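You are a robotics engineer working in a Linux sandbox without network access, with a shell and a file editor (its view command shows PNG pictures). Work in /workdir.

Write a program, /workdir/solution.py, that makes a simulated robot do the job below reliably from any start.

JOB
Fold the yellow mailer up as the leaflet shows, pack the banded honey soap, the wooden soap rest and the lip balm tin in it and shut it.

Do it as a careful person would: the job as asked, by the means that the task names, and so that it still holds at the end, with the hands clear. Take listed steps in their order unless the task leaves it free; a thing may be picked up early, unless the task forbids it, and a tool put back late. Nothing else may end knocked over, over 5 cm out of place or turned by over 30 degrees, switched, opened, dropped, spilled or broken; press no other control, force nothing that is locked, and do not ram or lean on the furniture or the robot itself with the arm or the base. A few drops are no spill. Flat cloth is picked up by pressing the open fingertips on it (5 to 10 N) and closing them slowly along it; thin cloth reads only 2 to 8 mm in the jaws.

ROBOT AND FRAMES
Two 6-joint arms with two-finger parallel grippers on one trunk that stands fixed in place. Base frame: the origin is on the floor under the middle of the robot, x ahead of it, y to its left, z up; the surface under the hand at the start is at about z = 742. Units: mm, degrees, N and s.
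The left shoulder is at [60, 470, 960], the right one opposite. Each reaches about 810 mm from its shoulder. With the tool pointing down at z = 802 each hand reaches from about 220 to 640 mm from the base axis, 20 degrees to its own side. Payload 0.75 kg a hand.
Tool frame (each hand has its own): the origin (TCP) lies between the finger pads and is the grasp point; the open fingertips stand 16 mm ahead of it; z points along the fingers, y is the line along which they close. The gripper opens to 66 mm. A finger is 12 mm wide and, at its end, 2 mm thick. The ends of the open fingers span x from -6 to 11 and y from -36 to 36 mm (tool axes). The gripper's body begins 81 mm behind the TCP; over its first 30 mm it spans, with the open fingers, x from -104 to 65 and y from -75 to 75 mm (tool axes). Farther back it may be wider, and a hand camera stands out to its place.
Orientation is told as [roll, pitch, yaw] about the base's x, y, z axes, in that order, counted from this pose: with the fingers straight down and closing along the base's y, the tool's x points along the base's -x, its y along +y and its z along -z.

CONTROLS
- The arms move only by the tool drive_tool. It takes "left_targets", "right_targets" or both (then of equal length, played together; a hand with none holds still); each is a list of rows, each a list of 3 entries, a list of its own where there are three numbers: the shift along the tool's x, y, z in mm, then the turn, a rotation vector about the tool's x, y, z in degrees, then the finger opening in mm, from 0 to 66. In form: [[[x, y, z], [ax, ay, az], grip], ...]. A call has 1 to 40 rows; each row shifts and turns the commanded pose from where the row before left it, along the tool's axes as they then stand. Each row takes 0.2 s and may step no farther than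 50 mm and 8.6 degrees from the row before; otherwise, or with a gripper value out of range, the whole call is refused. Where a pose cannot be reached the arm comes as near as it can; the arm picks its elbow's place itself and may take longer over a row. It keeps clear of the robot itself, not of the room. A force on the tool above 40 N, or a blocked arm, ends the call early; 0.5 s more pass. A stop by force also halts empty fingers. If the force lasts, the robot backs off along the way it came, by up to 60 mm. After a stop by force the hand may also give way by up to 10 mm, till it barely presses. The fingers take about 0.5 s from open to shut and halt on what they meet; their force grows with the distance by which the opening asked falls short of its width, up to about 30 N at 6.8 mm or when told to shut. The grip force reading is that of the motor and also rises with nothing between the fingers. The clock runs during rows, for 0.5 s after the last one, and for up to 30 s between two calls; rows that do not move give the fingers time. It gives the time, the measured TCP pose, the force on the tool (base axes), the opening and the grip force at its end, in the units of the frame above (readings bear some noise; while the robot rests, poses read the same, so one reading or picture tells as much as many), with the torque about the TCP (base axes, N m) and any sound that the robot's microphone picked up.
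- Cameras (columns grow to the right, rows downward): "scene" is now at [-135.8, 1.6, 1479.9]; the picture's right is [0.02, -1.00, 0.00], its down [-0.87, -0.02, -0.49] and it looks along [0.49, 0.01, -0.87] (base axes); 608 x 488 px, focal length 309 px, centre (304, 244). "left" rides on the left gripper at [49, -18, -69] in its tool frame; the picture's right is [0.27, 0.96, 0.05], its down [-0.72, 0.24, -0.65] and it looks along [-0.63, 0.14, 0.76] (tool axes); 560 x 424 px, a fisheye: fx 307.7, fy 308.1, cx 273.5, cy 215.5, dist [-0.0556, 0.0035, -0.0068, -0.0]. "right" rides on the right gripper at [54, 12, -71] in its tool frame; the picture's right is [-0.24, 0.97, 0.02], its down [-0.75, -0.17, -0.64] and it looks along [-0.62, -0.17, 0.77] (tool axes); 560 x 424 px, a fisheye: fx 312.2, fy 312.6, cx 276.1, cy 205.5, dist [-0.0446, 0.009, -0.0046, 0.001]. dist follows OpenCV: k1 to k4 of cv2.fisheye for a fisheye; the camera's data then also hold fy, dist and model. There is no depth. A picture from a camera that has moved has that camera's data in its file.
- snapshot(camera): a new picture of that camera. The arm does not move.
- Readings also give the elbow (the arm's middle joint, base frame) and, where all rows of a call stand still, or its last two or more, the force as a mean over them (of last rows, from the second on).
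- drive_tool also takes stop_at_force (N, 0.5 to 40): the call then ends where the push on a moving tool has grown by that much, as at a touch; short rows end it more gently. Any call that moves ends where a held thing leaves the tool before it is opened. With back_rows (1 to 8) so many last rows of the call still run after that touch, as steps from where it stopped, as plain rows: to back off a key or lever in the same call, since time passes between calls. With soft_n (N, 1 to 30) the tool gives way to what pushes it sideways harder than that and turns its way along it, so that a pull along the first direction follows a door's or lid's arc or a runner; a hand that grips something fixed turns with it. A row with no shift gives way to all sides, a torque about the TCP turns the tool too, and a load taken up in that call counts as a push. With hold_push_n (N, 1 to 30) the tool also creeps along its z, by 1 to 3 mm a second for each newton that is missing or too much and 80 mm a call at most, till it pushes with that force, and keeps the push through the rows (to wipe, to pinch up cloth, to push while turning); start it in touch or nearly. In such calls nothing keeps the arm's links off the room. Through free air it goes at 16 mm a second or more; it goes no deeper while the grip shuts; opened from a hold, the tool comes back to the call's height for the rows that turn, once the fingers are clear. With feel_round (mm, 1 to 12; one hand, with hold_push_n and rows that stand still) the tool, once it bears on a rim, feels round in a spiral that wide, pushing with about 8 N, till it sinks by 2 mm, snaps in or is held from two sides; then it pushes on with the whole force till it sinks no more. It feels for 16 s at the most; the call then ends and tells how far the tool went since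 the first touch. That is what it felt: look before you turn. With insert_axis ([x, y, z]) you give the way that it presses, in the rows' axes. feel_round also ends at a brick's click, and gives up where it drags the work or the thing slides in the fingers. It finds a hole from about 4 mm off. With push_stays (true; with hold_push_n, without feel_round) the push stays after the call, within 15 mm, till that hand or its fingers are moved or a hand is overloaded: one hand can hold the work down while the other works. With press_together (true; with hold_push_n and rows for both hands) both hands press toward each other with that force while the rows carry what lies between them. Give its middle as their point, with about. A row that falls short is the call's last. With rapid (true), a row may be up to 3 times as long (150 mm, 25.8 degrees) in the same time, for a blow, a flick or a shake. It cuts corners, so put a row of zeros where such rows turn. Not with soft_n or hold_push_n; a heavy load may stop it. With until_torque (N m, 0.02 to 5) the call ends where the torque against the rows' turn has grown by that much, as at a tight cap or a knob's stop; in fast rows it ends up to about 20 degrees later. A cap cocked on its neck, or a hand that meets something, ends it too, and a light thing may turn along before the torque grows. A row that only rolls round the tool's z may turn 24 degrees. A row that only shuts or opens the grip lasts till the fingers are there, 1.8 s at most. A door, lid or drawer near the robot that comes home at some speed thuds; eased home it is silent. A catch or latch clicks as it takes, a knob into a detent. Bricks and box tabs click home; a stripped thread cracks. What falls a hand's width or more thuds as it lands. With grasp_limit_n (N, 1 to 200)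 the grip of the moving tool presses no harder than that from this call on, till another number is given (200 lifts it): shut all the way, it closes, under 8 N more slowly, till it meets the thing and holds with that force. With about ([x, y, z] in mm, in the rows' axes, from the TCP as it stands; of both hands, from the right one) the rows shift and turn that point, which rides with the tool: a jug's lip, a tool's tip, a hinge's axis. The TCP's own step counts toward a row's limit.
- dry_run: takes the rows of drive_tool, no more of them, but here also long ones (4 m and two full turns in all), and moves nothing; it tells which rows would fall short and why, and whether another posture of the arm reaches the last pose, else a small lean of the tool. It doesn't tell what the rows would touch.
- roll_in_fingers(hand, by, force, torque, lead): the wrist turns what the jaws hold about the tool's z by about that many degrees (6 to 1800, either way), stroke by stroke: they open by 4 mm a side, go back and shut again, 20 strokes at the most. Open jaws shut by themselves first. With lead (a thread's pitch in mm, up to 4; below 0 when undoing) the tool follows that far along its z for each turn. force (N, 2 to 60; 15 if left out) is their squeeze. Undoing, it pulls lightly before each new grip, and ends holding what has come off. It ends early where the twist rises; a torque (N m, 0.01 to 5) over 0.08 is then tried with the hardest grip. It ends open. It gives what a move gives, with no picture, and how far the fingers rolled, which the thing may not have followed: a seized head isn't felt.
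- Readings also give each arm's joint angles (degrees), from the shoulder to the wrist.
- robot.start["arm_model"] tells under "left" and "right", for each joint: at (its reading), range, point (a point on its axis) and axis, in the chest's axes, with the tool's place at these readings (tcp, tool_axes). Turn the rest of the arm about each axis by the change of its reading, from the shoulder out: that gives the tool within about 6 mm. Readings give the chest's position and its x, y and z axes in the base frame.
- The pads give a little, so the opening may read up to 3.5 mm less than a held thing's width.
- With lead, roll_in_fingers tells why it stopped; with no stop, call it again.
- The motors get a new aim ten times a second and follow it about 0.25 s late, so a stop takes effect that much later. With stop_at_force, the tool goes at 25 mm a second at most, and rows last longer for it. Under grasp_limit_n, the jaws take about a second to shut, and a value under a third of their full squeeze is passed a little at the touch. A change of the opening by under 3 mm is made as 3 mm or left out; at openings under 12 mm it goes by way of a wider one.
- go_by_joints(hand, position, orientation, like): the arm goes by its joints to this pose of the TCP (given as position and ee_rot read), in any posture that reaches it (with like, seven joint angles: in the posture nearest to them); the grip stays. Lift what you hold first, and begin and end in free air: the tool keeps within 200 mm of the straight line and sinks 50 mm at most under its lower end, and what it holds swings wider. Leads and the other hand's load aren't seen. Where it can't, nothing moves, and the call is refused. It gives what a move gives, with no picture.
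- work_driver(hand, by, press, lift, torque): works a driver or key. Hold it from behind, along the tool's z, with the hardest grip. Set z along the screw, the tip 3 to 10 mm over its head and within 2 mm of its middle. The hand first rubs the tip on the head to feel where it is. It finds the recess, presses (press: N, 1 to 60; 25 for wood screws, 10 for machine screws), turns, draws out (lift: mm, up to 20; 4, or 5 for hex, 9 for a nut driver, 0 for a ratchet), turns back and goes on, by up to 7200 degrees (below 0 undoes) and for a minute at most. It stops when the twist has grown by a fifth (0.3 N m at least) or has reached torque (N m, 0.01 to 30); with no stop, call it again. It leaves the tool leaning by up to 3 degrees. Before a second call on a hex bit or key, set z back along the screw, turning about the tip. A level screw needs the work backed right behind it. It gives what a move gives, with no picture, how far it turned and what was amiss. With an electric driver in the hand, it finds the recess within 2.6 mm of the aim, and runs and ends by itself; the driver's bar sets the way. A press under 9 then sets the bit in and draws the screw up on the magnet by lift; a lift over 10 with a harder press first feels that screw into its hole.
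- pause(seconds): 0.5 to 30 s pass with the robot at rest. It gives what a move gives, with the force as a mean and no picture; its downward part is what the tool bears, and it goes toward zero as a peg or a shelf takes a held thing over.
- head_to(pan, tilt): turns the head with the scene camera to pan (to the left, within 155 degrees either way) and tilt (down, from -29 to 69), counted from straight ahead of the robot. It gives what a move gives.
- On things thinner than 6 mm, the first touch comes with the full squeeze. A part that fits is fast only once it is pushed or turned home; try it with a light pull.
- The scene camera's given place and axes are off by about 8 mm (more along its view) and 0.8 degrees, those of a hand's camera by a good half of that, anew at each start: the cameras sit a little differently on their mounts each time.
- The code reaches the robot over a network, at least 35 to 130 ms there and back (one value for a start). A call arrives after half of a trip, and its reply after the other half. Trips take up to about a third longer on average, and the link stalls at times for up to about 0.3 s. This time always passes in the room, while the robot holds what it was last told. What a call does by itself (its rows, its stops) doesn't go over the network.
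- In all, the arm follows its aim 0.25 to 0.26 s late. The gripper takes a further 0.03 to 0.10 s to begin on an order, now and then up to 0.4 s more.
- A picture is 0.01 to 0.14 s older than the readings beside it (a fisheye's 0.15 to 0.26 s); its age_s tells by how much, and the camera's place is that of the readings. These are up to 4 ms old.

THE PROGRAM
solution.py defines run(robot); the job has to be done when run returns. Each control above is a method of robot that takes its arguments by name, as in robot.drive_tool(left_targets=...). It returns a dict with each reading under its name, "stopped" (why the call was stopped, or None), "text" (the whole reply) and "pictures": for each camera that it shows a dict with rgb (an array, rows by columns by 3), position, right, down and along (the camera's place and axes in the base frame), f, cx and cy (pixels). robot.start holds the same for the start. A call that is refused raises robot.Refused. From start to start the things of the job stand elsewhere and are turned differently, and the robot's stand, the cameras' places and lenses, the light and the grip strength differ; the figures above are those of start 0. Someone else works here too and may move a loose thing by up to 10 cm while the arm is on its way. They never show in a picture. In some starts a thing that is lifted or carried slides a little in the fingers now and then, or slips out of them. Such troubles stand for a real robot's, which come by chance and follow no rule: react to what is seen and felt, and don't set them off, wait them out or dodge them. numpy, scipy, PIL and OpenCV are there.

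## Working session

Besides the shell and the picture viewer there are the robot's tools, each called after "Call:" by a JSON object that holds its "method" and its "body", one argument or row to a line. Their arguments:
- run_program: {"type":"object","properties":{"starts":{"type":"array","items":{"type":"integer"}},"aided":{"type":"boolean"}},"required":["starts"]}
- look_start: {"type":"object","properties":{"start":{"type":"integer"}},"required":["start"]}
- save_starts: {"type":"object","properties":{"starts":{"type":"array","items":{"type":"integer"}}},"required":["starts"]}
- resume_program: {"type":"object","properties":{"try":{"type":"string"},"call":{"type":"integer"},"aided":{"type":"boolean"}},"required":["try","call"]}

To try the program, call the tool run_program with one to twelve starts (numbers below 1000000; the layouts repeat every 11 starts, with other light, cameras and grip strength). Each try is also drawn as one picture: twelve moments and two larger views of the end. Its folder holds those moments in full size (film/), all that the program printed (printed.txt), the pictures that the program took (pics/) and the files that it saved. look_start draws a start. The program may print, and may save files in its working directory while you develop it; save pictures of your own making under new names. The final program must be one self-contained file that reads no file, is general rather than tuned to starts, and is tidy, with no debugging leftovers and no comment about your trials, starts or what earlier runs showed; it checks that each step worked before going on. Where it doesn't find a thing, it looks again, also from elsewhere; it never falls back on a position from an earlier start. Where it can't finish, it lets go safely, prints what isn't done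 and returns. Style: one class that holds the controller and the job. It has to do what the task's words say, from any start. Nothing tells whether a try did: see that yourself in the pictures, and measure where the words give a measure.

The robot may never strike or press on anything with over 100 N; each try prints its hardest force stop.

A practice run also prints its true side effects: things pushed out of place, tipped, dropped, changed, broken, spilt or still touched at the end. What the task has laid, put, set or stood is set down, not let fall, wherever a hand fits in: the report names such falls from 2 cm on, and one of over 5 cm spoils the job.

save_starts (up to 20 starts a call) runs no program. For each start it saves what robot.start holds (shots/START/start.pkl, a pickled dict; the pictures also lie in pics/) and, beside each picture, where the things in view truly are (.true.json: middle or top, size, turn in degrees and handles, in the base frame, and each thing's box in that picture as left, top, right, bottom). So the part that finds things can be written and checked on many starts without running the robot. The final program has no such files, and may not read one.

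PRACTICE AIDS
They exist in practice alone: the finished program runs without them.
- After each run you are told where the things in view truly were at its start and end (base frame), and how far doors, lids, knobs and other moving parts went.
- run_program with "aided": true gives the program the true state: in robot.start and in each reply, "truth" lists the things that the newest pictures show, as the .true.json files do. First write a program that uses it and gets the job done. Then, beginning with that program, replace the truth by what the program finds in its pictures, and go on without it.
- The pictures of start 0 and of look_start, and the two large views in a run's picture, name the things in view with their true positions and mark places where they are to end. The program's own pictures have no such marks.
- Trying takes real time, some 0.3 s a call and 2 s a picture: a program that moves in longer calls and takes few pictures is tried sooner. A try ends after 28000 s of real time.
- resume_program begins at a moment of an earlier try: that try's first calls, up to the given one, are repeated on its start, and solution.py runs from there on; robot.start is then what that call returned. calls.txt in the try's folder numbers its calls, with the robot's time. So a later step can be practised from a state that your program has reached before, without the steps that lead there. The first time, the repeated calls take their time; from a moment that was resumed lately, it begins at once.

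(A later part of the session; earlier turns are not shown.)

```bash
cd /workdir && ./p
```

```text
## /workdir/runs/009_start3
36 hold: R[38.3 13. 7.7] m[-1.7 3. 0.7] F[-4.5 -6.1 25.5] box[5.6 -1.1 1.6] y-1.0 t0 
 je [-0.14 3.13 2.51 -0.45 -0.54 -1.07] tau [0.02 14.91 6.8 -1.5 -0.04 -0.02]
== mark held call 36 t 92.6
(4, 0, -90) 8
41 touch: L[-77.2 26.8 5.3] m[0.5 -1.2 3. ] F[-4.7 0.7 1.1] box[5.6 -2.1 1.6] y-1.0 t0 
 je [0.98 0.93 -0.83 0.39 -0.4 0.14] tau [1.71 -0.21 -1.08 0.58 -0.7 0.02]
42 3: L[-68.5 27. 13.4] m[9.1 -1. 6.7] F[0.6 -0.8 -2.7] box[5.6 -2.1 1.6] y-1.0 t0 
43 6: L[-68.3 26.8 15.6] m[9.1 -1.2 6.1] F[-0.2 -0.3 -2.3] box[5.6 -2.1 1.6] y-1.0 t0 
44 10: L[-68. 26.8 18.4] m[8.8 -1.2 5.3] F[-0.6 -0.5 -1.5] box[5.6 -2.1 1.6] y-1.0 t0 
45 15: L[-66.8 26.6 21.9] m[9. -1.4 4.1] F[0.7 -0.5 -1.6] box[5.6 -2.1 1.6] y-1.0 t0 
46 20: L[-65.4 27.3 25.9] m[9.1 -0.7 3.6] F[0.8 -0.8 -1.1] box[5.6 -2.1 1.6] y-1.0 t0 
47 30: L[-62.6 28.2 32.5] m[7.8 0.2 1.6] F[0.5 0.1 -3.8] box[5.6 -2.1 1.6] y-1.0 t0 
(4, 0, -90) 14
49 touch: L[-59.8 30.2 8.6] m[17.9 2.2 6.3] F[-1.3 0.4 0.1] box[5.6 -2.1 1.6] y-1.0 t0 
 je [-0.05 0.75 -0.38 0.32 -0.43 -0.15] tau [0.41 -0.24 -0.46 0.13 -0.28 0.01]
50 3: L[-57.9 27.7 15.6] m[19.7 -0.3 9. ] F[0.3 0.7 -1. ] box[5.6 -2.1 1.6] y-1.0 t0 
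51 6: L[-57.7 27.8 17.2] m[19.7 -0.2 7.8] F[-0.2 -1.3 -2.3] box[5.6 -2.1 1.6] y-1.0 t0 
52 10: L[-57. 26.8 21.5] m[19.9 -1.2 8.4] F[1.6 -2. -2. ] box[5.6 -2.1 1.6] y-1.0 t0 
53 15: L[-58.2 27.3 25.5] m[17.6 -0.7 7.7] F[-0.2 1. -1.8] box[5.6 -2.1 1.6] y-1.0 t0 
54 20: L[-58.8 28. 26.2] m[15.6 -0. 3.9] F[0.7 -2.6 -1.4] box[5.6 -2.1 1.6] y-1.0 t0 
55 30: L[-58. 31.2 31.8] m[12.4 3.2 0.9] F[1. 0. -1.3] box[5.6 -2.1 1.6] y-1.0 t0 
(10, 0, -90) 14
59 touch: L[-76.8 25.5 7. ] m[1.3 -2.5 1.2] F[-8.1 3.4 1.5] box[6.6 -2.1 1.6] y-0.0 t0 
 je [1.65 0.39 -0.75 0.86 -0.61 0.01] tau [2.38 -0.88 -2.62 0.87 -1.4 -0. ]
60 3: L[-75.9 24.9 9.9] m[2.1 -3.1 -0.1] F[-6.3 2.1 -2.2] box[7.6 -2.1 1.6] y-0.0 t0 fw=2
61 6: L[-75.4 24. 12.2] m[2.4 -4. -0.6] F[-5.6 1. -3.3] box[7.6 -3.1 1.6] y-0.0 t0 fw=5
62 10: L[-75.1 24.2 15.3] m[2.2 -3.8 -1.3] F[-5.3 0.3 -3.9] box[7.6 -3.1 1.6] y-0.0 t0 fw=8
63 15: L[-59. 29.1 25.2] m[17.3 1.1 4. ] F[0.3 -0.6 -1.1] box[7.6 -3.1 1.6] y-0.0 t0 
64 20: L[-58.4 28.7 28.6] m[16.4 0.7 2.9] F[1. -0.1 -2.3] box[7.6 -3.1 1.6] y-0.0 t0 
65 30: L[-57.3 31. 32.7] m[13.5 3. -1.5] F[0.9 -0.1 -1.6] box[7.6 -3.1 1.6] y-0.0 t0 
(10, 0, -90) 20
69 touch: L[-70.7 20.6 11.7] m[7.4 -7.4 6. ] F[-1.9 0.4 0.3] box[8.6 -2.2 1.6] y-1.0 t0 
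 je [1.93 0.47 -0.42 1.29 -0.41 -0.56] tau [0.66 -0.21 -0.53 0.16 -0.32 0. ]
70 3: L[-51.7 26. 21.6] m[26.3 -2. 11.5] F[0.8 -0.2 -2.7] box[8.6 -2.2 1.6] y-1.0 t0 
71 6: L[-51.9 26.1 23.2] m[25.9 -1.9 10.3] F[-0.4 -0.7 -2.1] box[8.6 -2.2 1.6] y-1.0 t0 
72 10: L[-52.6 28.1 25.5] m[24.7 0.1 8.9] F[0.2 -0.2 -0.4] box[8.6 -2.2 1.6] y-1.0 t0 
73 15: L[-52.8 28. 27.9] m[23.5 -0. 6.7] F[0.4 -1.1 -2.5] box[8.6 -2.2 1.6] y-1.0 t0 
74 20: L[-54. 30.1 29.6] m[20.8 2.1 3.9] F[0.6 0.4 -2.1] box[8.6 -2.2 1.6] y-1.0 t0 
75 30: L[-52.8 33. 32.7] m[18.1 5. -1.5] F[-0.6 -0.3 -2.2] box[8.6 -2.2 1.6] y-1.0 t0 
. 
```

```bash
cd /workdir && ls && wc -l src/*.py && cat build.py devbase.py
```

```text
build.py
dev.py
devbase.py
e1.py
e2.py
e3.py
mont.py
p
pics
runs
shots
solution.py
src
start0
t.py
view
   75 src/a_head.py
   38 src/b_kin.py
  139 src/c_move.py
  224 src/d_see.py
  476 total
import sys,glob,pickle,base64,zlib
s=''.join(open(f).read() for f in sorted(glob.glob('src/*.py')))
if len(sys.argv)>1:
    st=None
    if len(sys.argv)>2:
        st=pickle.load(open(f'runs/{sys.argv[2]}/state.pkl','rb'))[sys.argv[3]];print('resume',sys.argv[2],'call',st['ncalls'])
    s+='\n\nimport pickle,base64,zlib\nSTATE=pickle.loads(zlib.decompress(base64.b64decode(%r)))\n'%base64.b64encode(zlib.compress(pickle.dumps(st)))
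    s+=open('devbase.py').read()+open(sys.argv[1]).read()
open('solution.py','w').write(s)
compile(s,'solution.py','exec')
import time,copy
np.set_printoptions(precision=1,suppress=True,linewidth=200)
class Spy:
    def __init__(s,robot): s.r=robot;s.start=robot.start;s.Refused=robot.Refused;s.n=STATE['ncalls'] if STATE else 0;s.T={};s.fresh=set();s.eat(robot.start)
    def eat(s,r):
        for t in r.get('truth') or []: n=t['name'].replace('yellow mailer ','');s.T[n]=t;s.fresh.add(n)
    def __getattr__(s,k):
        def f(**kw):
            r=getattr(s.r,k)(**kw);s.n+=1;s.eat(r)
            ex=[l for l in r['text'].split('\n') if not l.startswith(('left_','right_','time','chest','head','left joints','right joints','taken','stops so far'))]
            if ex and k!='dry_run': print('  !!',s.n,k,ex)
            return r
        return f
class Dev(MailerJob):
    def __init__(s,robot):
        spy=Spy(robot)
        if STATE:
            s.__dict__.update({k:v for k,v in STATE.items() if k!='ncalls'});s.robot=spy
        else: MailerJob.__init__(s,spy)
        s.states={};s.views=[]
    def mark(s,name):
        s.states[name]=dict(copy.deepcopy({k:v for k,v in s.__dict__.items() if k not in('robot','states','views')}),ncalls=s.robot.n)
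        s.states[name]['reading']={k:v for k,v in s.reading.items() if k not in('pictures','truth')}
        pickle.dump(s.states,open('state.pkl','wb'));print('== mark',name,'call',s.robot.n,'t',s.reading['time'])
    def look(s,c):
        v=MailerJob.look(s,c)
        s.views.append(dict({k:x for k,x in v.items() if not(isinstance(x,np.ndarray) and x.ndim>=2 and x.size>999 and k!='rgb')},n=s.robot.n,truth=copy.deepcopy(s.robot.T),state={k:copy.deepcopy(x) for k,x in s.__dict__.items() if k in('origin','yaw','size','zero','mount','folds')}))
        return v
    def true_pose(s):
        m=s.robot.T['yellow mailer'];return np.array(m['centre']),m['yaw']+90
    def sync(s):
        c,y=s.true_pose()
        if not hasattr(s,'toff'): s.toff=(s.origin-c,s.yaw-y)
        s.origin=np.r_[(c+s.toff[0])[:2],s.origin[2]];s.yaw=y+s.toff[1]
    def je(s,h):
        q=s.read_joints(h);Jp=s.jacobian(h,q);R=s.forward(h,q)[1]
        ax=np.array([to_rotvec(s.forward(h,q+d)[1]@R.T) for d in np.eye(6)])
        tau=Jp.T@np.array(s.reading[h+'_wrist_force'])/1000+ax@(np.array(s.reading[h+'_moment'])-np.cross(R@TIP/1000,s.reading[h+'_wrist_force']))
        print('      je',np.array2string(s.command[h]-q-s.sag[h],precision=2),'tau',np.array2string(-tau,precision=2))
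    def dump(s): pickle.dump(s.views,open('views.pkl','wb'))
    def tr(s,tag='',hands=HANDS):
        T=s.robot.T;ab=lambda n:''.join(w[0] for w in n.split()) if n!='lid' else n
        out=f'{s.robot.n} {tag}:'
        for h in hands:
            out+=f" {h[0].upper()}{s.in_mailer(s.tip(h)[0])} m{s.miss(h)@turn(2,s.yaw)} F{np.array(s.reading[h+'_wrist_force'])@turn(2,s.yaw)}"
        m=T.get('yellow mailer')
        if m: out+=f" box{s.in_mailer(np.array(m['centre']))} y{m['yaw']+90-s.yaw:.1f} t{m['tilt']} "
        print(out+' '.join(f"{ab(n)}={t['now']:.0f}"+('' if n in s.robot.fresh else '?') for n,t in sorted(T.items()) if abs(t.get('now',0))>.9))
        s.robot.fresh=set()
def run(robot):
    J=Dev(robot)
    try: experiment(J)
    finally: J.dump();print('.'+' '*2600)
```

```bash
cd /workdir && cat src/a_head.py src/b_kin.py src/c_move.py
```

```text
"""Folds a roll-end mailer from its flat blank, packs three things in it and shuts it."""
import cv2
import numpy as np
from scipy.ndimage import map_coordinates
from scipy.optimize import least_squares

HANDS = ("left", "right")
SIDE = {"left": 1.0, "right": -1.0}
OTHER = {"left": "right", "right": "left"}
TOOL_DOWN = np.diag([-1.0, 1.0, -1.0])
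UP = np.array([0.0, 0.0, 1.0])

# The arm, in mm: shoulder, upper arm, forearm, wrist to TCP, and the fingertips in the tool frame.
SHOULDER = np.array([60.0, 470.0, 960.0])
UPPER_ARM = np.array([59.55, 0.0, 300.0])
FOREARM = 300.0
HAND = 199.7
TIP = np.array([2.5, 0.0, 16.0])
JOINT_LOW = np.array([-175.0, -104.0, 2.0, -175.0, -105.0, -175.0])
JOINT_HIGH = np.array([175.0, 70.0, 178.0, 175.0, 126.0, 175.0])

JOINT_SLACK = np.array([0.08, 0.78, 0.42, 0.3, 0.3, 0.25])  # degrees that friction holds each joint back
JOINT_SPRING = np.array([4.0, 4.6, 4.0, 1.4, 1.4, 1.0])  # N m per degree

CARD = 3.0


def turn(axis, degrees):
    """Rotation matrix about the x (0), y (1) or z (2) axis."""
    c, s = np.cos(np.radians(degrees)), np.sin(np.radians(degrees))
    i, j = (axis + 1) % 3, (axis + 2) % 3
    m = np.eye(3)
    m[i, i], m[i, j], m[j, i], m[j, j] = c, -s, s, c
    return m


def from_rotvec(degrees):
    return cv2.Rodrigues(np.radians(np.asarray(degrees, float)))[0]


def to_rotvec(matrix):
    axis = np.array([matrix[2, 1] - matrix[1, 2], matrix[0, 2] - matrix[2, 0], matrix[1, 0] - matrix[0, 1]]) / 2
    sine, cosine = np.linalg.norm(axis), (np.trace(matrix) - 1) / 2
    if cosine < -0.99:
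        return np.degrees(cv2.Rodrigues(np.ascontiguousarray(matrix))[0].ravel())
    return np.degrees(axis * (np.arctan2(sine, cosine) / sine if sine > 1e-12 else 1.0))


def unit(v):
    v = np.asarray(v, float)
    return v / (np.linalg.norm(v, axis=-1, keepdims=True) + 1e-12)


class Unfinished(Exception):
    """A step of the job could not be done."""


class MailerJob:
    """The controller of the two arms and the job that they do."""

    def __init__(self, robot):
        self.robot = robot
        self.reading = robot.start
        self.zero = {h: np.zeros(6) for h in HANDS}
        self.mount = {c: np.zeros(6) for c in HANDS + ("scene",)}
        self.command = {h: self.read_joints(h) for h in HANDS}
        self.aim = {h: self.read_joints(h) for h in HANDS}
        self.sag = {h: np.array([0.0, -0.6, 0.2, 0.0, 0.0, 0.0]) for h in HANDS}
        self.drag = {h: np.zeros(6) for h in HANDS}
        self.push = {h: np.zeros(3) for h in HANDS}
        self.grip = {h: 66.0 for h in HANDS}
        self.origin = np.array([350.0, 0.0, 742.0])
        self.yaw = 0.0
        self.size = np.array([200.0, 108.0, 57.0])

    # ------------------------------------------------------------------ kinematics

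    @staticmethod
    def forward(hand, q):
        """TCP position and tool axes at these joint angles."""
        upper = turn(2, q[0]) @ turn(1, q[1])
        fore = upper @ turn(1, q[2])
        axes = fore @ turn(2, q[3]) @ turn(1, q[4]) @ turn(2, q[5])
        return SHOULDER * [1, SIDE[hand], 1] + upper @ UPPER_ARM + fore[:, 2] * FOREARM + axes[:, 2] * HAND, axes

    @staticmethod
    def inverse(hand, position, axes, near):
        """Joint angles of a TCP pose, elbow up and the wrist nearest to the posture given."""
        w = position - axes[:, 2] * HAND - SHOULDER * [1, SIDE[hand], 1]
        upper, span = np.linalg.norm(UPPER_ARM), np.linalg.norm(w)
        crank = np.arctan2(UPPER_ARM[0], UPPER_ARM[2])
        bend = np.arccos(np.clip((span ** 2 - upper ** 2 - FOREARM ** 2) / (2 * upper * FOREARM), -1, 1))
        lean = np.arctan2(np.hypot(w[0], w[1]), w[2]) - np.arctan2(FOREARM * np.sin(bend), upper + FOREARM * np.cos(bend))
        arm = np.degrees([np.arctan2(w[1], w[0]), lean - crank, bend + crank])
        m = (turn(2, arm[0]) @ turn(1, arm[1] + arm[2])).T @ axes
        wrist = np.degrees([np.arctan2(m[1, 2], m[0, 2]), np.arccos(np.clip(m[2, 2], -1, 1)), np.arctan2(m[2, 1], -m[2, 0])])
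        flipped = (wrist * [1, -1, 1] + [360, 180, 360]) % 360 - 180
        return np.r_[arm, min((wrist, flipped), key=lambda c: np.abs(c - near[3:]).sum())]

    def read_pose(self, hand):
        roll, pitch, yaw = self.reading[hand + "_ee_rot"]
        return np.array(self.reading[hand + "_position"]), turn(2, yaw) @ turn(1, pitch) @ turn(0, roll) @ TOOL_DOWN

    def read_joints(self, hand):
        """The motors' joint angles, with the same sense of turning for both arms."""
        told = np.delete(self.reading[hand + "_joint angles"], 2) * np.where([1, 0, 0, 1, 0, 1], -SIDE[hand], 1)
        return self.inverse(hand, *self.read_pose(hand), told)

    def tip(self, hand):
        """Where the middle of the fingertips truly is, and the true tool axes."""
        position, axes = self.forward(hand, self.read_joints(hand) + self.zero[hand])
        return position + axes @ TIP, axes

    def jacobian(self, hand, q):
        """Motion of the fingertips in mm per radian of each joint."""
        def tips(angles):
            position, axes = self.forward(hand, angles)
            return position + axes @ TIP
        return np.degrees([(tips(q + step) - tips(q)) / 0.01 for step in 0.01 * np.eye(6)]).T

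    def joints_for(self, hand, tip, axes, near=None):
        """Motor angles that truly bring the fingertips to this pose."""
        near = np.array([0, 0, 0, 0, 60.0, 0]) if near is None else near
        return self.inverse(hand, tip - axes @ TIP, axes, near) - self.zero[hand]

    def aimed(self, hand):
        position, axes = self.forward(hand, self.aim[hand] + self.zero[hand])
        return position + axes @ TIP, axes

    def stretch(self, hand, tip, axes):
        """Distance from the shoulder to the wrist at this pose."""
        return np.linalg.norm(tip - axes @ TIP - axes[:, 2] * HAND - SHOULDER * [1, SIDE[hand], 1])

    # ------------------------------------------------------------------ motion

    def send(self, plans):
        """Plays motor angles and openings, row by row. False where the robot did not follow them."""
        count = max(len(plan) for plan in plans.values())
        for first in range(0, count, 40):
            targets = {}
            for hand, plan in plans.items():
                position, axes = self.forward(hand, self.command[hand])
                rows = []
                for k in range(first, min(first + 40, count)):
                    self.command[hand], self.grip[hand] = plan[min(k, len(plan) - 1)]
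                    to, to_axes = self.forward(hand, self.command[hand])
                    rows.append([(axes.T @ (to - position)).tolist(), to_rotvec(axes.T @ to_axes).tolist(), float(self.grip[hand])])
                    position, axes = to, to_axes
                targets[hand + "_targets"] = rows
            self.reading = self.robot.drive_tool(**targets)
            short = [h for h in plans if h + " hand out of reach" in self.reading["text"]]
            if self.reading["stopped"] or short:
                self.take_stock(HANDS if self.reading["stopped"] else short, short)
                return False
        return True

    def take_stock(self, hands, short):
        """After a call that was cut short, the hands' commands start again from where they are."""
        for hand in short:
            self.reading = self.robot.go_by_joints(
                hand=hand, position=self.reading[hand + "_position"], orientation=self.reading[hand + "_ee_rot"],
                like=self.reading[hand + "_joint angles"])
        for hand in hands:
            self.command[hand] = self.read_joints(hand)
            self.aim[hand] = self.read_joints(hand)
            self.push[hand] = np.zeros(3)

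    def motor_aim(self, hand):
        """What to ask of the motors so that the soft joints come to the aim and push as wanted."""
        q = self.aim[hand] + self.sag[hand] + JOINT_SLACK * self.drag[hand]
        if self.push[hand].any():
            q = q + self.jacobian(hand, self.aim[hand]).T @ self.push[hand] / 1000 / JOINT_SPRING
        return q

    def plan(self, hand, stations, step):
        """Rows through the stations: dicts with any of tip, axes, grip, push, step and wait."""
        rows, grip = [], self.grip[hand]
        for station in stations:
            start, (tip, axes), push = self.aim[hand], self.aimed(hand), self.push[hand]
            to, to_axes = station.get("tip", tip), station.get("axes", axes)
            to_push = np.asarray(station.get("push", np.zeros(3) if "tip" in station else push), float)
            grip = station.get("grip", grip)
            swing = to_rotvec(axes.T @ to_axes)
            end = self.joints_for(hand, to, to_axes, station.get("near"))
            wide = np.linalg.norm(swing) > 40 or np.abs(end - start)[3:].max() > 60
            turning = np.abs(end - start)[3:].sum() * 0.7 + np.abs(end - start)[:3].max() * 0.5 if wide else 0
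            turning = max(turning, np.linalg.norm(swing))
            count = int(max(1, np.ceil(np.linalg.norm(to - tip) / station.get("step", step)), np.ceil(turning / 6)))
            for share in np.arange(1, count + 1) / count:
                if wide:
                    near = start + share * (end - start)
                    now = self.forward(hand, near + self.zero[hand])[1]
                else:
                    near, now = self.aim[hand], axes @ from_rotvec(share * swing)
                q = self.joints_for(hand, tip + share * (to - tip), now, near)
                self.drag[hand] = np.clip(self.drag[hand] + (q - self.aim[hand]) / 0.12, -1, 1)
                self.aim[hand], self.push[hand] = q, push + share * (to_push - push)
                rows.append((self.motor_aim(hand), grip))
            rows += [rows[-1]] * station.get("wait", 0)
        return rows

    def move_both(self, stations, step=30.0, free=False):
        """Takes each hand through its stations. After a move in free air the joints' sag is learnt."""
        followed = self.send({hand: self.plan(hand, path, step) for hand, path in stations.items()})
        if followed and free:
            for hand in stations:
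                self.sag[hand] = self.sag[hand] + 0.6 * np.clip(self.aim[hand] - self.read_joints(hand), -0.8, 0.8)
        return followed

    def move(self, hand, *stations, step=30.0, free=False):
        return self.move_both({hand: stations}, step, free)

    def miss(self, hand):
        return self.tip(hand)[0] - self.aimed(hand)[0]

    def settle(self, hand, within=1.5):
        """Corrects the hand in free air until it is where it was sent."""
        for _ in range(3):
            if np.linalg.norm(self.miss(hand)) < within:
                break
            error = self.aim[hand] - self.read_joints(hand)
            self.drag[hand] = np.where(np.abs(error) > 0.07, np.sign(error), self.drag[hand] * 0.5)
            self.send({hand: [(self.motor_aim(hand), self.grip[hand])]})
            self.sag[hand] = self.sag[hand] + 0.6 * np.clip(self.aim[hand] - self.read_joints(hand), -0.8, 0.8)

    @staticmethod
    def attitude(hand, ahead, inward, spin):
        """Tool axes: turned by spin about the vertical, then with the tips swung ahead and inward.

        The angles are those of the left hand; the right hand gets their mirror image."""
        side = SIDE[hand]
        return from_rotvec([-inward * side, -ahead, 0]) @ turn(2, spin * side) @ TOOL_DOWN

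    def in_room(self, point):
        """From the mailer's frame (to its back, to its left, up; from the table under its middle) to the base frame."""
        return self.origin + np.asarray(point, float) @ turn(2, self.yaw).T

    def in_mailer(self, point):
        return (point - self.origin) @ turn(2, self.yaw)

    def at(self, hand, point, attitude, jaw=0.0, push=(0, 0, 0), **more):
        """A station in the mailer's frame, mirrored for the right hand.

        jaw picks the point between the fingertips that is meant, in mm along their line of closing."""
        mirror = np.array([1, SIDE[hand], 1])
        axes = turn(2, self.yaw) @ self.attitude(hand, *attitude)
        tip = self.in_room(mirror * point) - axes[:, 1] * jaw * SIDE[hand]
        return dict(tip=tip, axes=axes, push=turn(2, self.yaw) @ (mirror * push), **more)

    def parked(self, hand):
        return dict(tip=np.array([290.0, 370.0 * SIDE[hand], 1030.0]), axes=self.attitude(hand, 0, 0, -45))
```

```bash
cd /workdir && cat src/d_see.py; cat e3.py; cat mont.py; cat p
```

```text
    # ------------------------------------------------------------------ cameras

    def look(self, camera):
        """A new picture, with the arms' angles and with how yellow each pixel is."""
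        return self.prepare(camera, self.robot.snapshot(camera=camera)["pictures"][camera])

    def prepare(self, camera, picture):
        view = dict(picture, camera=camera, joints={h: self.read_joints(h) for h in HANDS},
                    opening={h: self.reading[h + "_grip_width"] for h in HANDS})
        left, _, right = np.linalg.svd(np.stack([view["right"], view["down"], view["along"]], 1))
        place, axes = np.array(view["position"], float), left @ right
        if camera != "scene":
            position, tool = self.read_pose(camera)
            place, axes = tool.T @ (place - position), tool.T @ axes
        rgb = view["rgb"].astype(np.float32)
        soft = cv2.GaussianBlur(rgb, (0, 0), 1.0)
        view["seat"] = place, axes
        view["yellow"] = rgb[..., 0] - rgb[..., 2]
        view["card"] = ((soft[..., 0] - soft[..., 2]) > 0.22 * (soft[..., 0] + soft[..., 2] + 20)) & (
            soft[..., 1] - soft[..., 2] > 0.45 * (soft[..., 0] - soft[..., 2]))
        level = np.median(soft[view["card"]][:, 1]) if view["card"].any() else 140.0
        view["mat"] = (soft[..., 1] > soft[..., 0] + 3) & (soft[..., 1] > 0.38 * level) & ~view["card"]
        return view

    def camera_pose(self, view):
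        camera = view["camera"]
        place = view["seat"][0] + self.mount[camera][:3]
        axes = from_rotvec(self.mount[camera][3:]) @ view["seat"][1]
        if camera == "scene":
            return place, axes
        position, tool = self.forward(camera, view["joints"][camera] + self.zero[camera])
        return position + tool @ place, tool @ axes

    def project(self, view, points, pose=None):
        place, axes = pose or self.camera_pose(view)
        p = (points - place) @ axes
        if "dist" in view:
            radius = np.hypot(p[..., 0], p[..., 1]) + 1e-9
            angle = np.minimum(np.arctan2(radius, p[..., 2]), 1.4)
            scale = angle * np.polyval(np.r_[view["dist"][::-1], 1], angle ** 2) / radius
        else:
            scale = 1 / np.maximum(p[..., 2], 1)
        return np.stack([view["cx"] + view["f"] * scale * p[..., 0],
                         view["cy"] + view.get("fy", view["f"]) * scale * p[..., 1]], -1)

    def rays(self, view, pixels):
        pixels = np.asarray(pixels, float)
        x, y = (pixels[..., 0] - view["cx"]) / view["f"], (pixels[..., 1] - view["cy"]) / view.get("fy", view["f"])
        depth = np.ones_like(x)
        if "dist" in view:
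            angle = radius = np.hypot(x, y) + 1e-9
            for _ in range(10):
                angle = radius / np.polyval(np.r_[view["dist"][::-1], 1], angle ** 2)
            depth = radius / np.tan(angle)
        return unit(np.stack([x, y, depth], -1)) @ self.camera_pose(view)[1].T

    def on_level(self, view, pixels, height):
        place, rays = self.camera_pose(view)[0], self.rays(view, pixels)
        return place + rays * ((height - place[2]) / np.minimum(rays[..., 2:], -1e-3))

    @staticmethod
    def sample(image, pixels, outside=0.0):
        return map_coordinates(np.asarray(image, np.float32), [pixels[..., 1], pixels[..., 0]], order=1, cval=outside)

    # ------------------------------------------------------------------ the flat blank

    @staticmethod
    def cut(size):
        """The measures of the blank that follow from the mailer's length, width and height."""
        length, width, height = size
        return dict(a=width / 2, b=length / 2, h=height, ear=0.44 * width + 2, lid=width - 4, lid_b=length / 2 - 12.4,
                    wing=0.86 * height, tuck=0.9 * height, tuck_b=length / 2 - 16, top=7.0, inner=height - 2.7)

    def rim(self, size):
        """Points along the straight stretches of the flat blank's outline, and their outward normals."""
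        c = self.cut(size)
        a, b, h = c["a"], c["b"], c["h"]
        wall, ear, wing = a + h, b - 3 + c["ear"], c["lid_b"] + c["wing"]
        lid, inner = wall + c["lid"], b + h + c["top"] + c["inner"]
        tuck = lid + c["tuck"]
        stretches = [
            (-wall, 14, -wall, b - 8, 12), (1.7 - wall, b - 3, 3.3 - wall, ear - 29, 3),
            (4.3 - wall, ear - 26, 17 - wall, ear - 2, 3), (20 - wall, ear, -a - 9, ear, 5),
            (2.6 - a, b + h + 4, 5.2 - a, inner - 3, 8), (-0.3 * a, inner, 0.3 * a, inner, 6),
            (a - 5.2, inner - 3, a - 2.6, b + h + 4, 8), (a + 9, ear, wall - 20, ear, 5),
            (wall - 17, ear - 2, wall - 4.3, ear - 26, 3), (wall + 0.92 * a, wing, lid - 27, wing, 5),
            (lid - 23, wing - 2, lid - 6.4, b - 10, 7), (lid + 3, c["tuck_b"], tuck - 24, c["tuck_b"], 4),
            (tuck, c["tuck_b"] - 24, tuck, 0, 10)]
        points, normals = [], []
        for u0, v0, u1, v1, count in stretches:
            share = (np.arange(count)[:, None] + 0.5) / count
            points.append([u0, v0, CARD] + share * [u1 - u0, v1 - v0, 0])
            normals.append(np.tile(unit([v0 - v1, u1 - u0, 0]), (count, 1)))
        points, normals = np.vstack(points), np.vstack(normals)
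        return np.vstack([points, points * [1, -1, 1]]), np.vstack([normals, normals * [1, -1, 1]])

    def match_rim(self, view, reach, pose=None):
        """Seeks the step from card to mat across each point of the outline, up to reach pixels away."""
        points, normals = self.rim(self.size)
        pixels = self.project(view, self.in_room(points), pose)
        along = unit(self.project(view, self.in_room(points + np.cross(normals, UP)), pose) - pixels)
        out = np.stack([-along[:, 1], along[:, 0]], 1)
        out *= np.sign(((self.project(view, self.in_room(points + normals), pose) - pixels) * out).sum(1))[:, None]
        offsets = np.arange(-reach - 6, reach + 6.01, 0.5)
        line = pixels[:, None] + offsets[None, :, None] * out[:, None]
        yellow = self.sample(view["yellow"], line)
        drop = (yellow[:, 10:-14] - yellow[:, 14:-10]) * (
            (self.sample(view["mat"], line)[:, 24:] > 0.5) & (self.sample(view["card"], line)[:, 5:-19] > 0.5))
        best, index = drop.argmax(1), np.arange(len(points))
        found = (drop[index, best] > 15) & (best > 0) & (best < drop.shape[1] - 1)
        flank = yellow[index[:, None], best[:, None] + np.arange(6, 19)]
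        shift = (((flank - flank[:, -1:]) / np.maximum(flank[:, :1] - flank[:, -1:], 1)).sum(1) - 6.5) / 2
        return found, pixels + out * (offsets[best + 12] + np.clip(shift, -2, 2))[:, None], out

    def rim_errors(self, view, match, points, pose=None):
        found, pixels, out = match
        return ((self.project(view, points[found], pose) - pixels[found]) * out[found]).sum(1)

    def find_blank(self, view):
        """Finds the flat blank in the scene picture. Gives the share of its outline that was seen."""
        x, y = np.meshgrid(np.arange(-100, 1000, 4.0), np.arange(-700, 700, 4.0), indexing="ij")
        pixels = self.project(view, np.stack([x, y, np.full_like(x, self.origin[2])], -1))
        card = self.sample(view["card"], pixels) - self.sample(view["mat"], pixels)
        points, normals = self.rim(self.size)
        best = -np.inf
        for yaw in range(-180, 180, 4):
            pattern = np.zeros((161, 161), np.float32)
            for depth in (-30, -20, -10, 10, 20):
                cells = np.round((points + depth * normals) @ turn(2, yaw).T / 4).astype(int) + 80
                np.add.at(pattern, (cells[:, 0], cells[:, 1]), -np.sign(depth))
            _, score, _, (column, row) = cv2.minMaxLoc(cv2.matchTemplate(card, pattern, cv2.TM_CCORR))
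            if score > best:
                best, self.yaw = score, float(yaw)
                self.origin = np.array([x[row + 80, 0], y[0, column + 80], self.origin[2]])
        usual = self.size.copy()
        for reach in (10, 6, 4, 2):
            match = self.match_rim(view, reach)

            def errors(p):
                self.origin, self.yaw, self.size = np.r_[p[:2], self.origin[2]], p[2], p[3:]
                return np.r_[self.rim_errors(view, match, self.in_room(self.rim(self.size)[0])), (p[3:] - usual) / 20]
            errors(least_squares(errors, np.r_[self.origin[:2], self.yaw, self.size], loss="soft_l1", f_scale=reach / 6).x)
        return match[0].mean()

    def align_camera(self, view):
        """The pose of a hand's camera from the blank's outline alone, or None."""
        place, axes = self.camera_pose(view)
        points, normals = self.rim(self.size)
        inside = self.in_room(np.vstack([points - 4 * normals, points - 12 * normals]))
        outside = self.in_room(np.vstack([points + 4 * normals, points + 12 * normals]))
        card, mat = (np.pad(view[k], 100) for k in ("card", "mat"))
        shifts = np.stack(np.meshgrid(np.arange(-60, 61, 4), np.arange(-60, 61, 4)), -1).reshape(-1, 1, 2)
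        guesses = []
        for roll in range(-8, 9, 2):
            pose = place, axes @ turn(2, roll)
            hits = True
            for image, where in ((card, inside), (mat, outside)):
                cells = np.clip(np.round(self.project(view, where, pose)).astype(int) + shifts + 100, 0,
                                np.array(card.shape[::-1]) - 1)
                hits = hits & image[cells[..., 1], cells[..., 0]]
            score = hits.sum(1)
            dx, dy = np.degrees(shifts[score.argmax(), 0] / view["f"])
            guesses.append((score.max(), to_rotvec(turn(2, roll) @ from_rotvec([dy, -dx, 0]))))
        results, rim = [], self.in_room(points)

        def posed(p):
            return place + p[:3], axes @ from_rotvec(p[3:])
        for _, swing in sorted(guesses, key=lambda g: -g[0])[:3]:
            p = np.r_[np.zeros(3), swing]
            for reach in (20, 12, 6, 3):
                match = self.match_rim(view, reach, posed(p))
                p = least_squares(lambda p: np.r_[self.rim_errors(view, match, rim, posed(p)), p[:3] / 20, p[3:] / 8],
                                  p, loss="cauchy", f_scale=reach / 5, max_nfev=12).x
            results.append(((np.abs(self.rim_errors(view, match, rim, posed(p))) < 1).sum(), posed(p)))
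        agreed, pose = max(results, key=lambda r: r[0])
        return pose if agreed >= 35 else None

    def adjust(self, views, matches):
        """Fits the blank, the joints' zeros and the cameras' seats to all pictures of the outline."""
        cameras = HANDS + ("scene",)
        spread = np.r_[[1.0, 0.6, 0.6, 3, 3, 3] * 2, [5, 5, 5, 0.4, 0.4, 0.4] * 2, [8, 8, 10, 0.8, 0.8, 0.8]]

        def errors(p):
            self.origin, self.yaw, self.size = p[:3], p[3], p[4:7]
            self.zero = dict(zip(HANDS, p[7:19].reshape(2, 6)))
            self.mount = dict(zip(cameras, p[19:].reshape(3, 6)))
            rim = self.in_room(self.rim(self.size)[0])
            seen = np.concatenate([self.rim_errors(v, m, rim) for v, m in zip(views, matches)])
            return np.r_[np.sign(seen) * np.sqrt(2 * np.sqrt(1 + seen ** 2) - 2), 1.5 * p[7:] / spread]
        start = np.concatenate([self.origin, [self.yaw], self.size] + [self.zero[h] for h in HANDS]
                               + [self.mount[c] for c in cameras])
        return np.median(np.abs(errors(least_squares(errors, start, x_scale="jac", max_nfev=30).x)))

    def survey(self):
        """Finds the blank and, from pictures of it, how far each arm and camera is from its readings."""
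        self.move_both({h: [dict(tip=np.r_[self.aimed(h)[0][:2], 1030.0]), self.parked(h)] for h in HANDS}, free=True)
        for pan, tilt in ((3, 55), (25, 55), (-20, 55), (3, 40)):
            self.reading = self.robot.head_to(pan=pan, tilt=tilt)
            self.reading = self.robot.pause(seconds=0.5)
            scene = self.look("scene")
            if self.find_blank(scene) > 0.5:
                break
        else:
            raise Unfinished("the flat mailer was not found")
        views, matches = [scene], [self.match_rim(scene, 2)]
        stands = [((-20, 110, 200), (-10, -10, -90)), ((30, 190, 90), (0, 35, -90)), ((90, 70, 110), (5, 5, -170)),
                  ((-60, 90, 110), (25, 0, -40)), ((-50, 80, 130), (-15, 25, 0)), ((0, 20, 140), (0, 15, 75))]
        for hand in HANDS:
            for offset, attitude in stands:
                tip, axes = self.origin + np.array(offset) * [1, SIDE[hand], 1], self.attitude(hand, *attitude)
                tip[0] = max(tip[0], 290)
                while self.stretch(hand, tip, axes) > 580:
                    tip[1] += 5 * SIDE[hand]
                self.move(hand, dict(tip=tip, axes=axes, wait=2), step=40, free=True)
                view = self.look(hand)
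                pose = self.align_camera(view)
                if pose:
                    views.append(view)
                    matches.append(self.match_rim(view, 2, pose))
            self.move(hand, self.parked(hand), step=40, free=True)
        self.adjust(views, matches)
        misfit = self.adjust(views, [self.match_rim(v, 4) for v in views])
        return views, misfit

def arc(r,ang): return r*np.cos(np.radians(ang)),r*np.sin(np.radians(ang))
def experiment(J):
    c=J.cut(J.size);a,b,H=c['a'],c['b'],c['h'];v=28
    att=(4,0,-90)
    J.move('left',J.at('left',(-a-H-8,v,50),att,jaw=-33,grip=66),free=True)
    h='right';att=(0,35,-90)
    J.move(h,J.at(h,(40,-10,60),att,grip=0),J.at(h,(40,-10,15),att,step=15),J.at(h,(40,-10,7),att,step=4),dict(push=(0,0,-20),wait=1));J.tr('hold',[h]);J.je(h)
    h='left'
    def P(r,ang,**k):
        du,z=arc(r,ang);return J.at(h,(-a-du,v,z+1.5),att,jaw=-33,**k)
    J.mark('held')
    for att,f in (((4,0,-90),8),((4,0,-90),14),((10,0,-90),14),((10,0,-90),20)):
        J.sync();print(att,f)
        J.move(h,J.at(h,(-a-H-6,v,12),att,jaw=-33,step=10),free=True);J.settle(h)
        J.move(h,J.at(h,(-a-H-6,v,1),att,jaw=-33,step=3),J.at(h,(-a-H,v,0),att,jaw=-33,step=3),dict(push=(f,0,0)));J.tr('touch',[h]);J.je(h)
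        for ang in (3,6,10,15,20,30):
            du,z=arc(f,ang);tu,tz=arc(2.5,90-ang)
            J.move(h,P(H,ang,push=(du+tu,0,tz-z)),step=3);J.tr(ang,[h])
        if J.robot.T['front wall']['now']>10: break
    else: return
    J.look(h)
    J.move(h,P(H+8,30),P(H+8,3),step=5);J.tr('back',[h])
    J.mark('lifted')
    att=(20,0,-90)
    J.move(h,P(H+8,3),P(H-5,5),P(H-12,15),step=5);J.tr('under',[h])
    for ang in (30,60,75,90):
        J.move(h,P(H-15,ang),step=5);J.tr(ang,[h])
    J.look(h)
    J.move(h,P(H-15,60),P(H-10,30),step=5);J.tr('back',[h])
    J.reading=J.robot.pause(seconds=10);J.tr('wait',[h])
    h='right';at2=(0,35,-90)
    J.move(h,dict(push=(0,0,0)),J.at(h,(40,-10,20),at2),J.at(h,(40,80,20),at2,step=15),J.at(h,(40,80,7),at2,step=4),dict(push=(0,0,-20),wait=1));J.tr('hold',[h]);J.sync()
    h='left'
    for ang in (60,90,105,120):
        J.move(h,P(H-15,ang),step=5);J.tr(ang,[h])
    J.look(h);J.look('scene')
    J.move(h,P(H-15,90),P(H-15,60),step=5);J.tr('back',[h])
    J.reading=J.robot.pause(seconds=10);J.tr('wait',[h])
    for ang in (90,120,135,150):
        J.move(h,P(H-15,ang),step=5);J.tr(ang,[h])
    J.look(h)
    J.move(h,P(H-15,120),P(H-15,90),P(H-15,60),step=5);J.tr('back',[h])
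    J.reading=J.robot.pause(seconds=10);J.tr('wait',[h])
    J.mark('front')
import sys
from PIL import Image, ImageDraw
def mont(files,out,cols=3,scale=1.0,rot=False,crop=None):
    ims=[]
    for f in files:
        im=Image.open(f).convert('RGB')
        if crop: im=im.crop(crop)
        if rot and 'scene' not in f: im=im.rotate(180)
        im=im.resize((int(im.width*scale),int(im.height*scale)),Image.LANCZOS)
        ImageDraw.Draw(im).text((3,3),'/'.join(f.split('/')[-3:]).replace('pics/',''),fill=(255,0,0))
        ims.append(im)
    w=max(i.width for i in ims);h=max(i.height for i in ims)
    W=Image.new('RGB',(w*min(cols,len(ims)),h*((len(ims)+cols-1)//cols)))
    for k,im in enumerate(ims): W.paste(im,((k%cols)*w,(k//cols)*h))
    W.save(out)
if __name__=='__main__':
    import argparse
    a=argparse.ArgumentParser();a.add_argument('files',nargs='+');a.add_argument('-o',default='view/m.png');a.add_argument('-c',type=int,default=3);a.add_argument('-s',type=float,default=1);a.add_argument('-r',action='store_true');a.add_argument('--crop',type=int,nargs=4)
    a=a.parse_args();mont(a.files,a.o,a.c,a.s,a.r,a.crop)
#!/bin/bash
n=$(ls -d /workdir/runs/* | tail -1 | sed 's/_.*//')
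for d in ${n}_*; do echo "## $d"; sed 's/  */ /g; s/\[ /[/g' $d/printed.txt | cut -c1-${1:-260}; done
```

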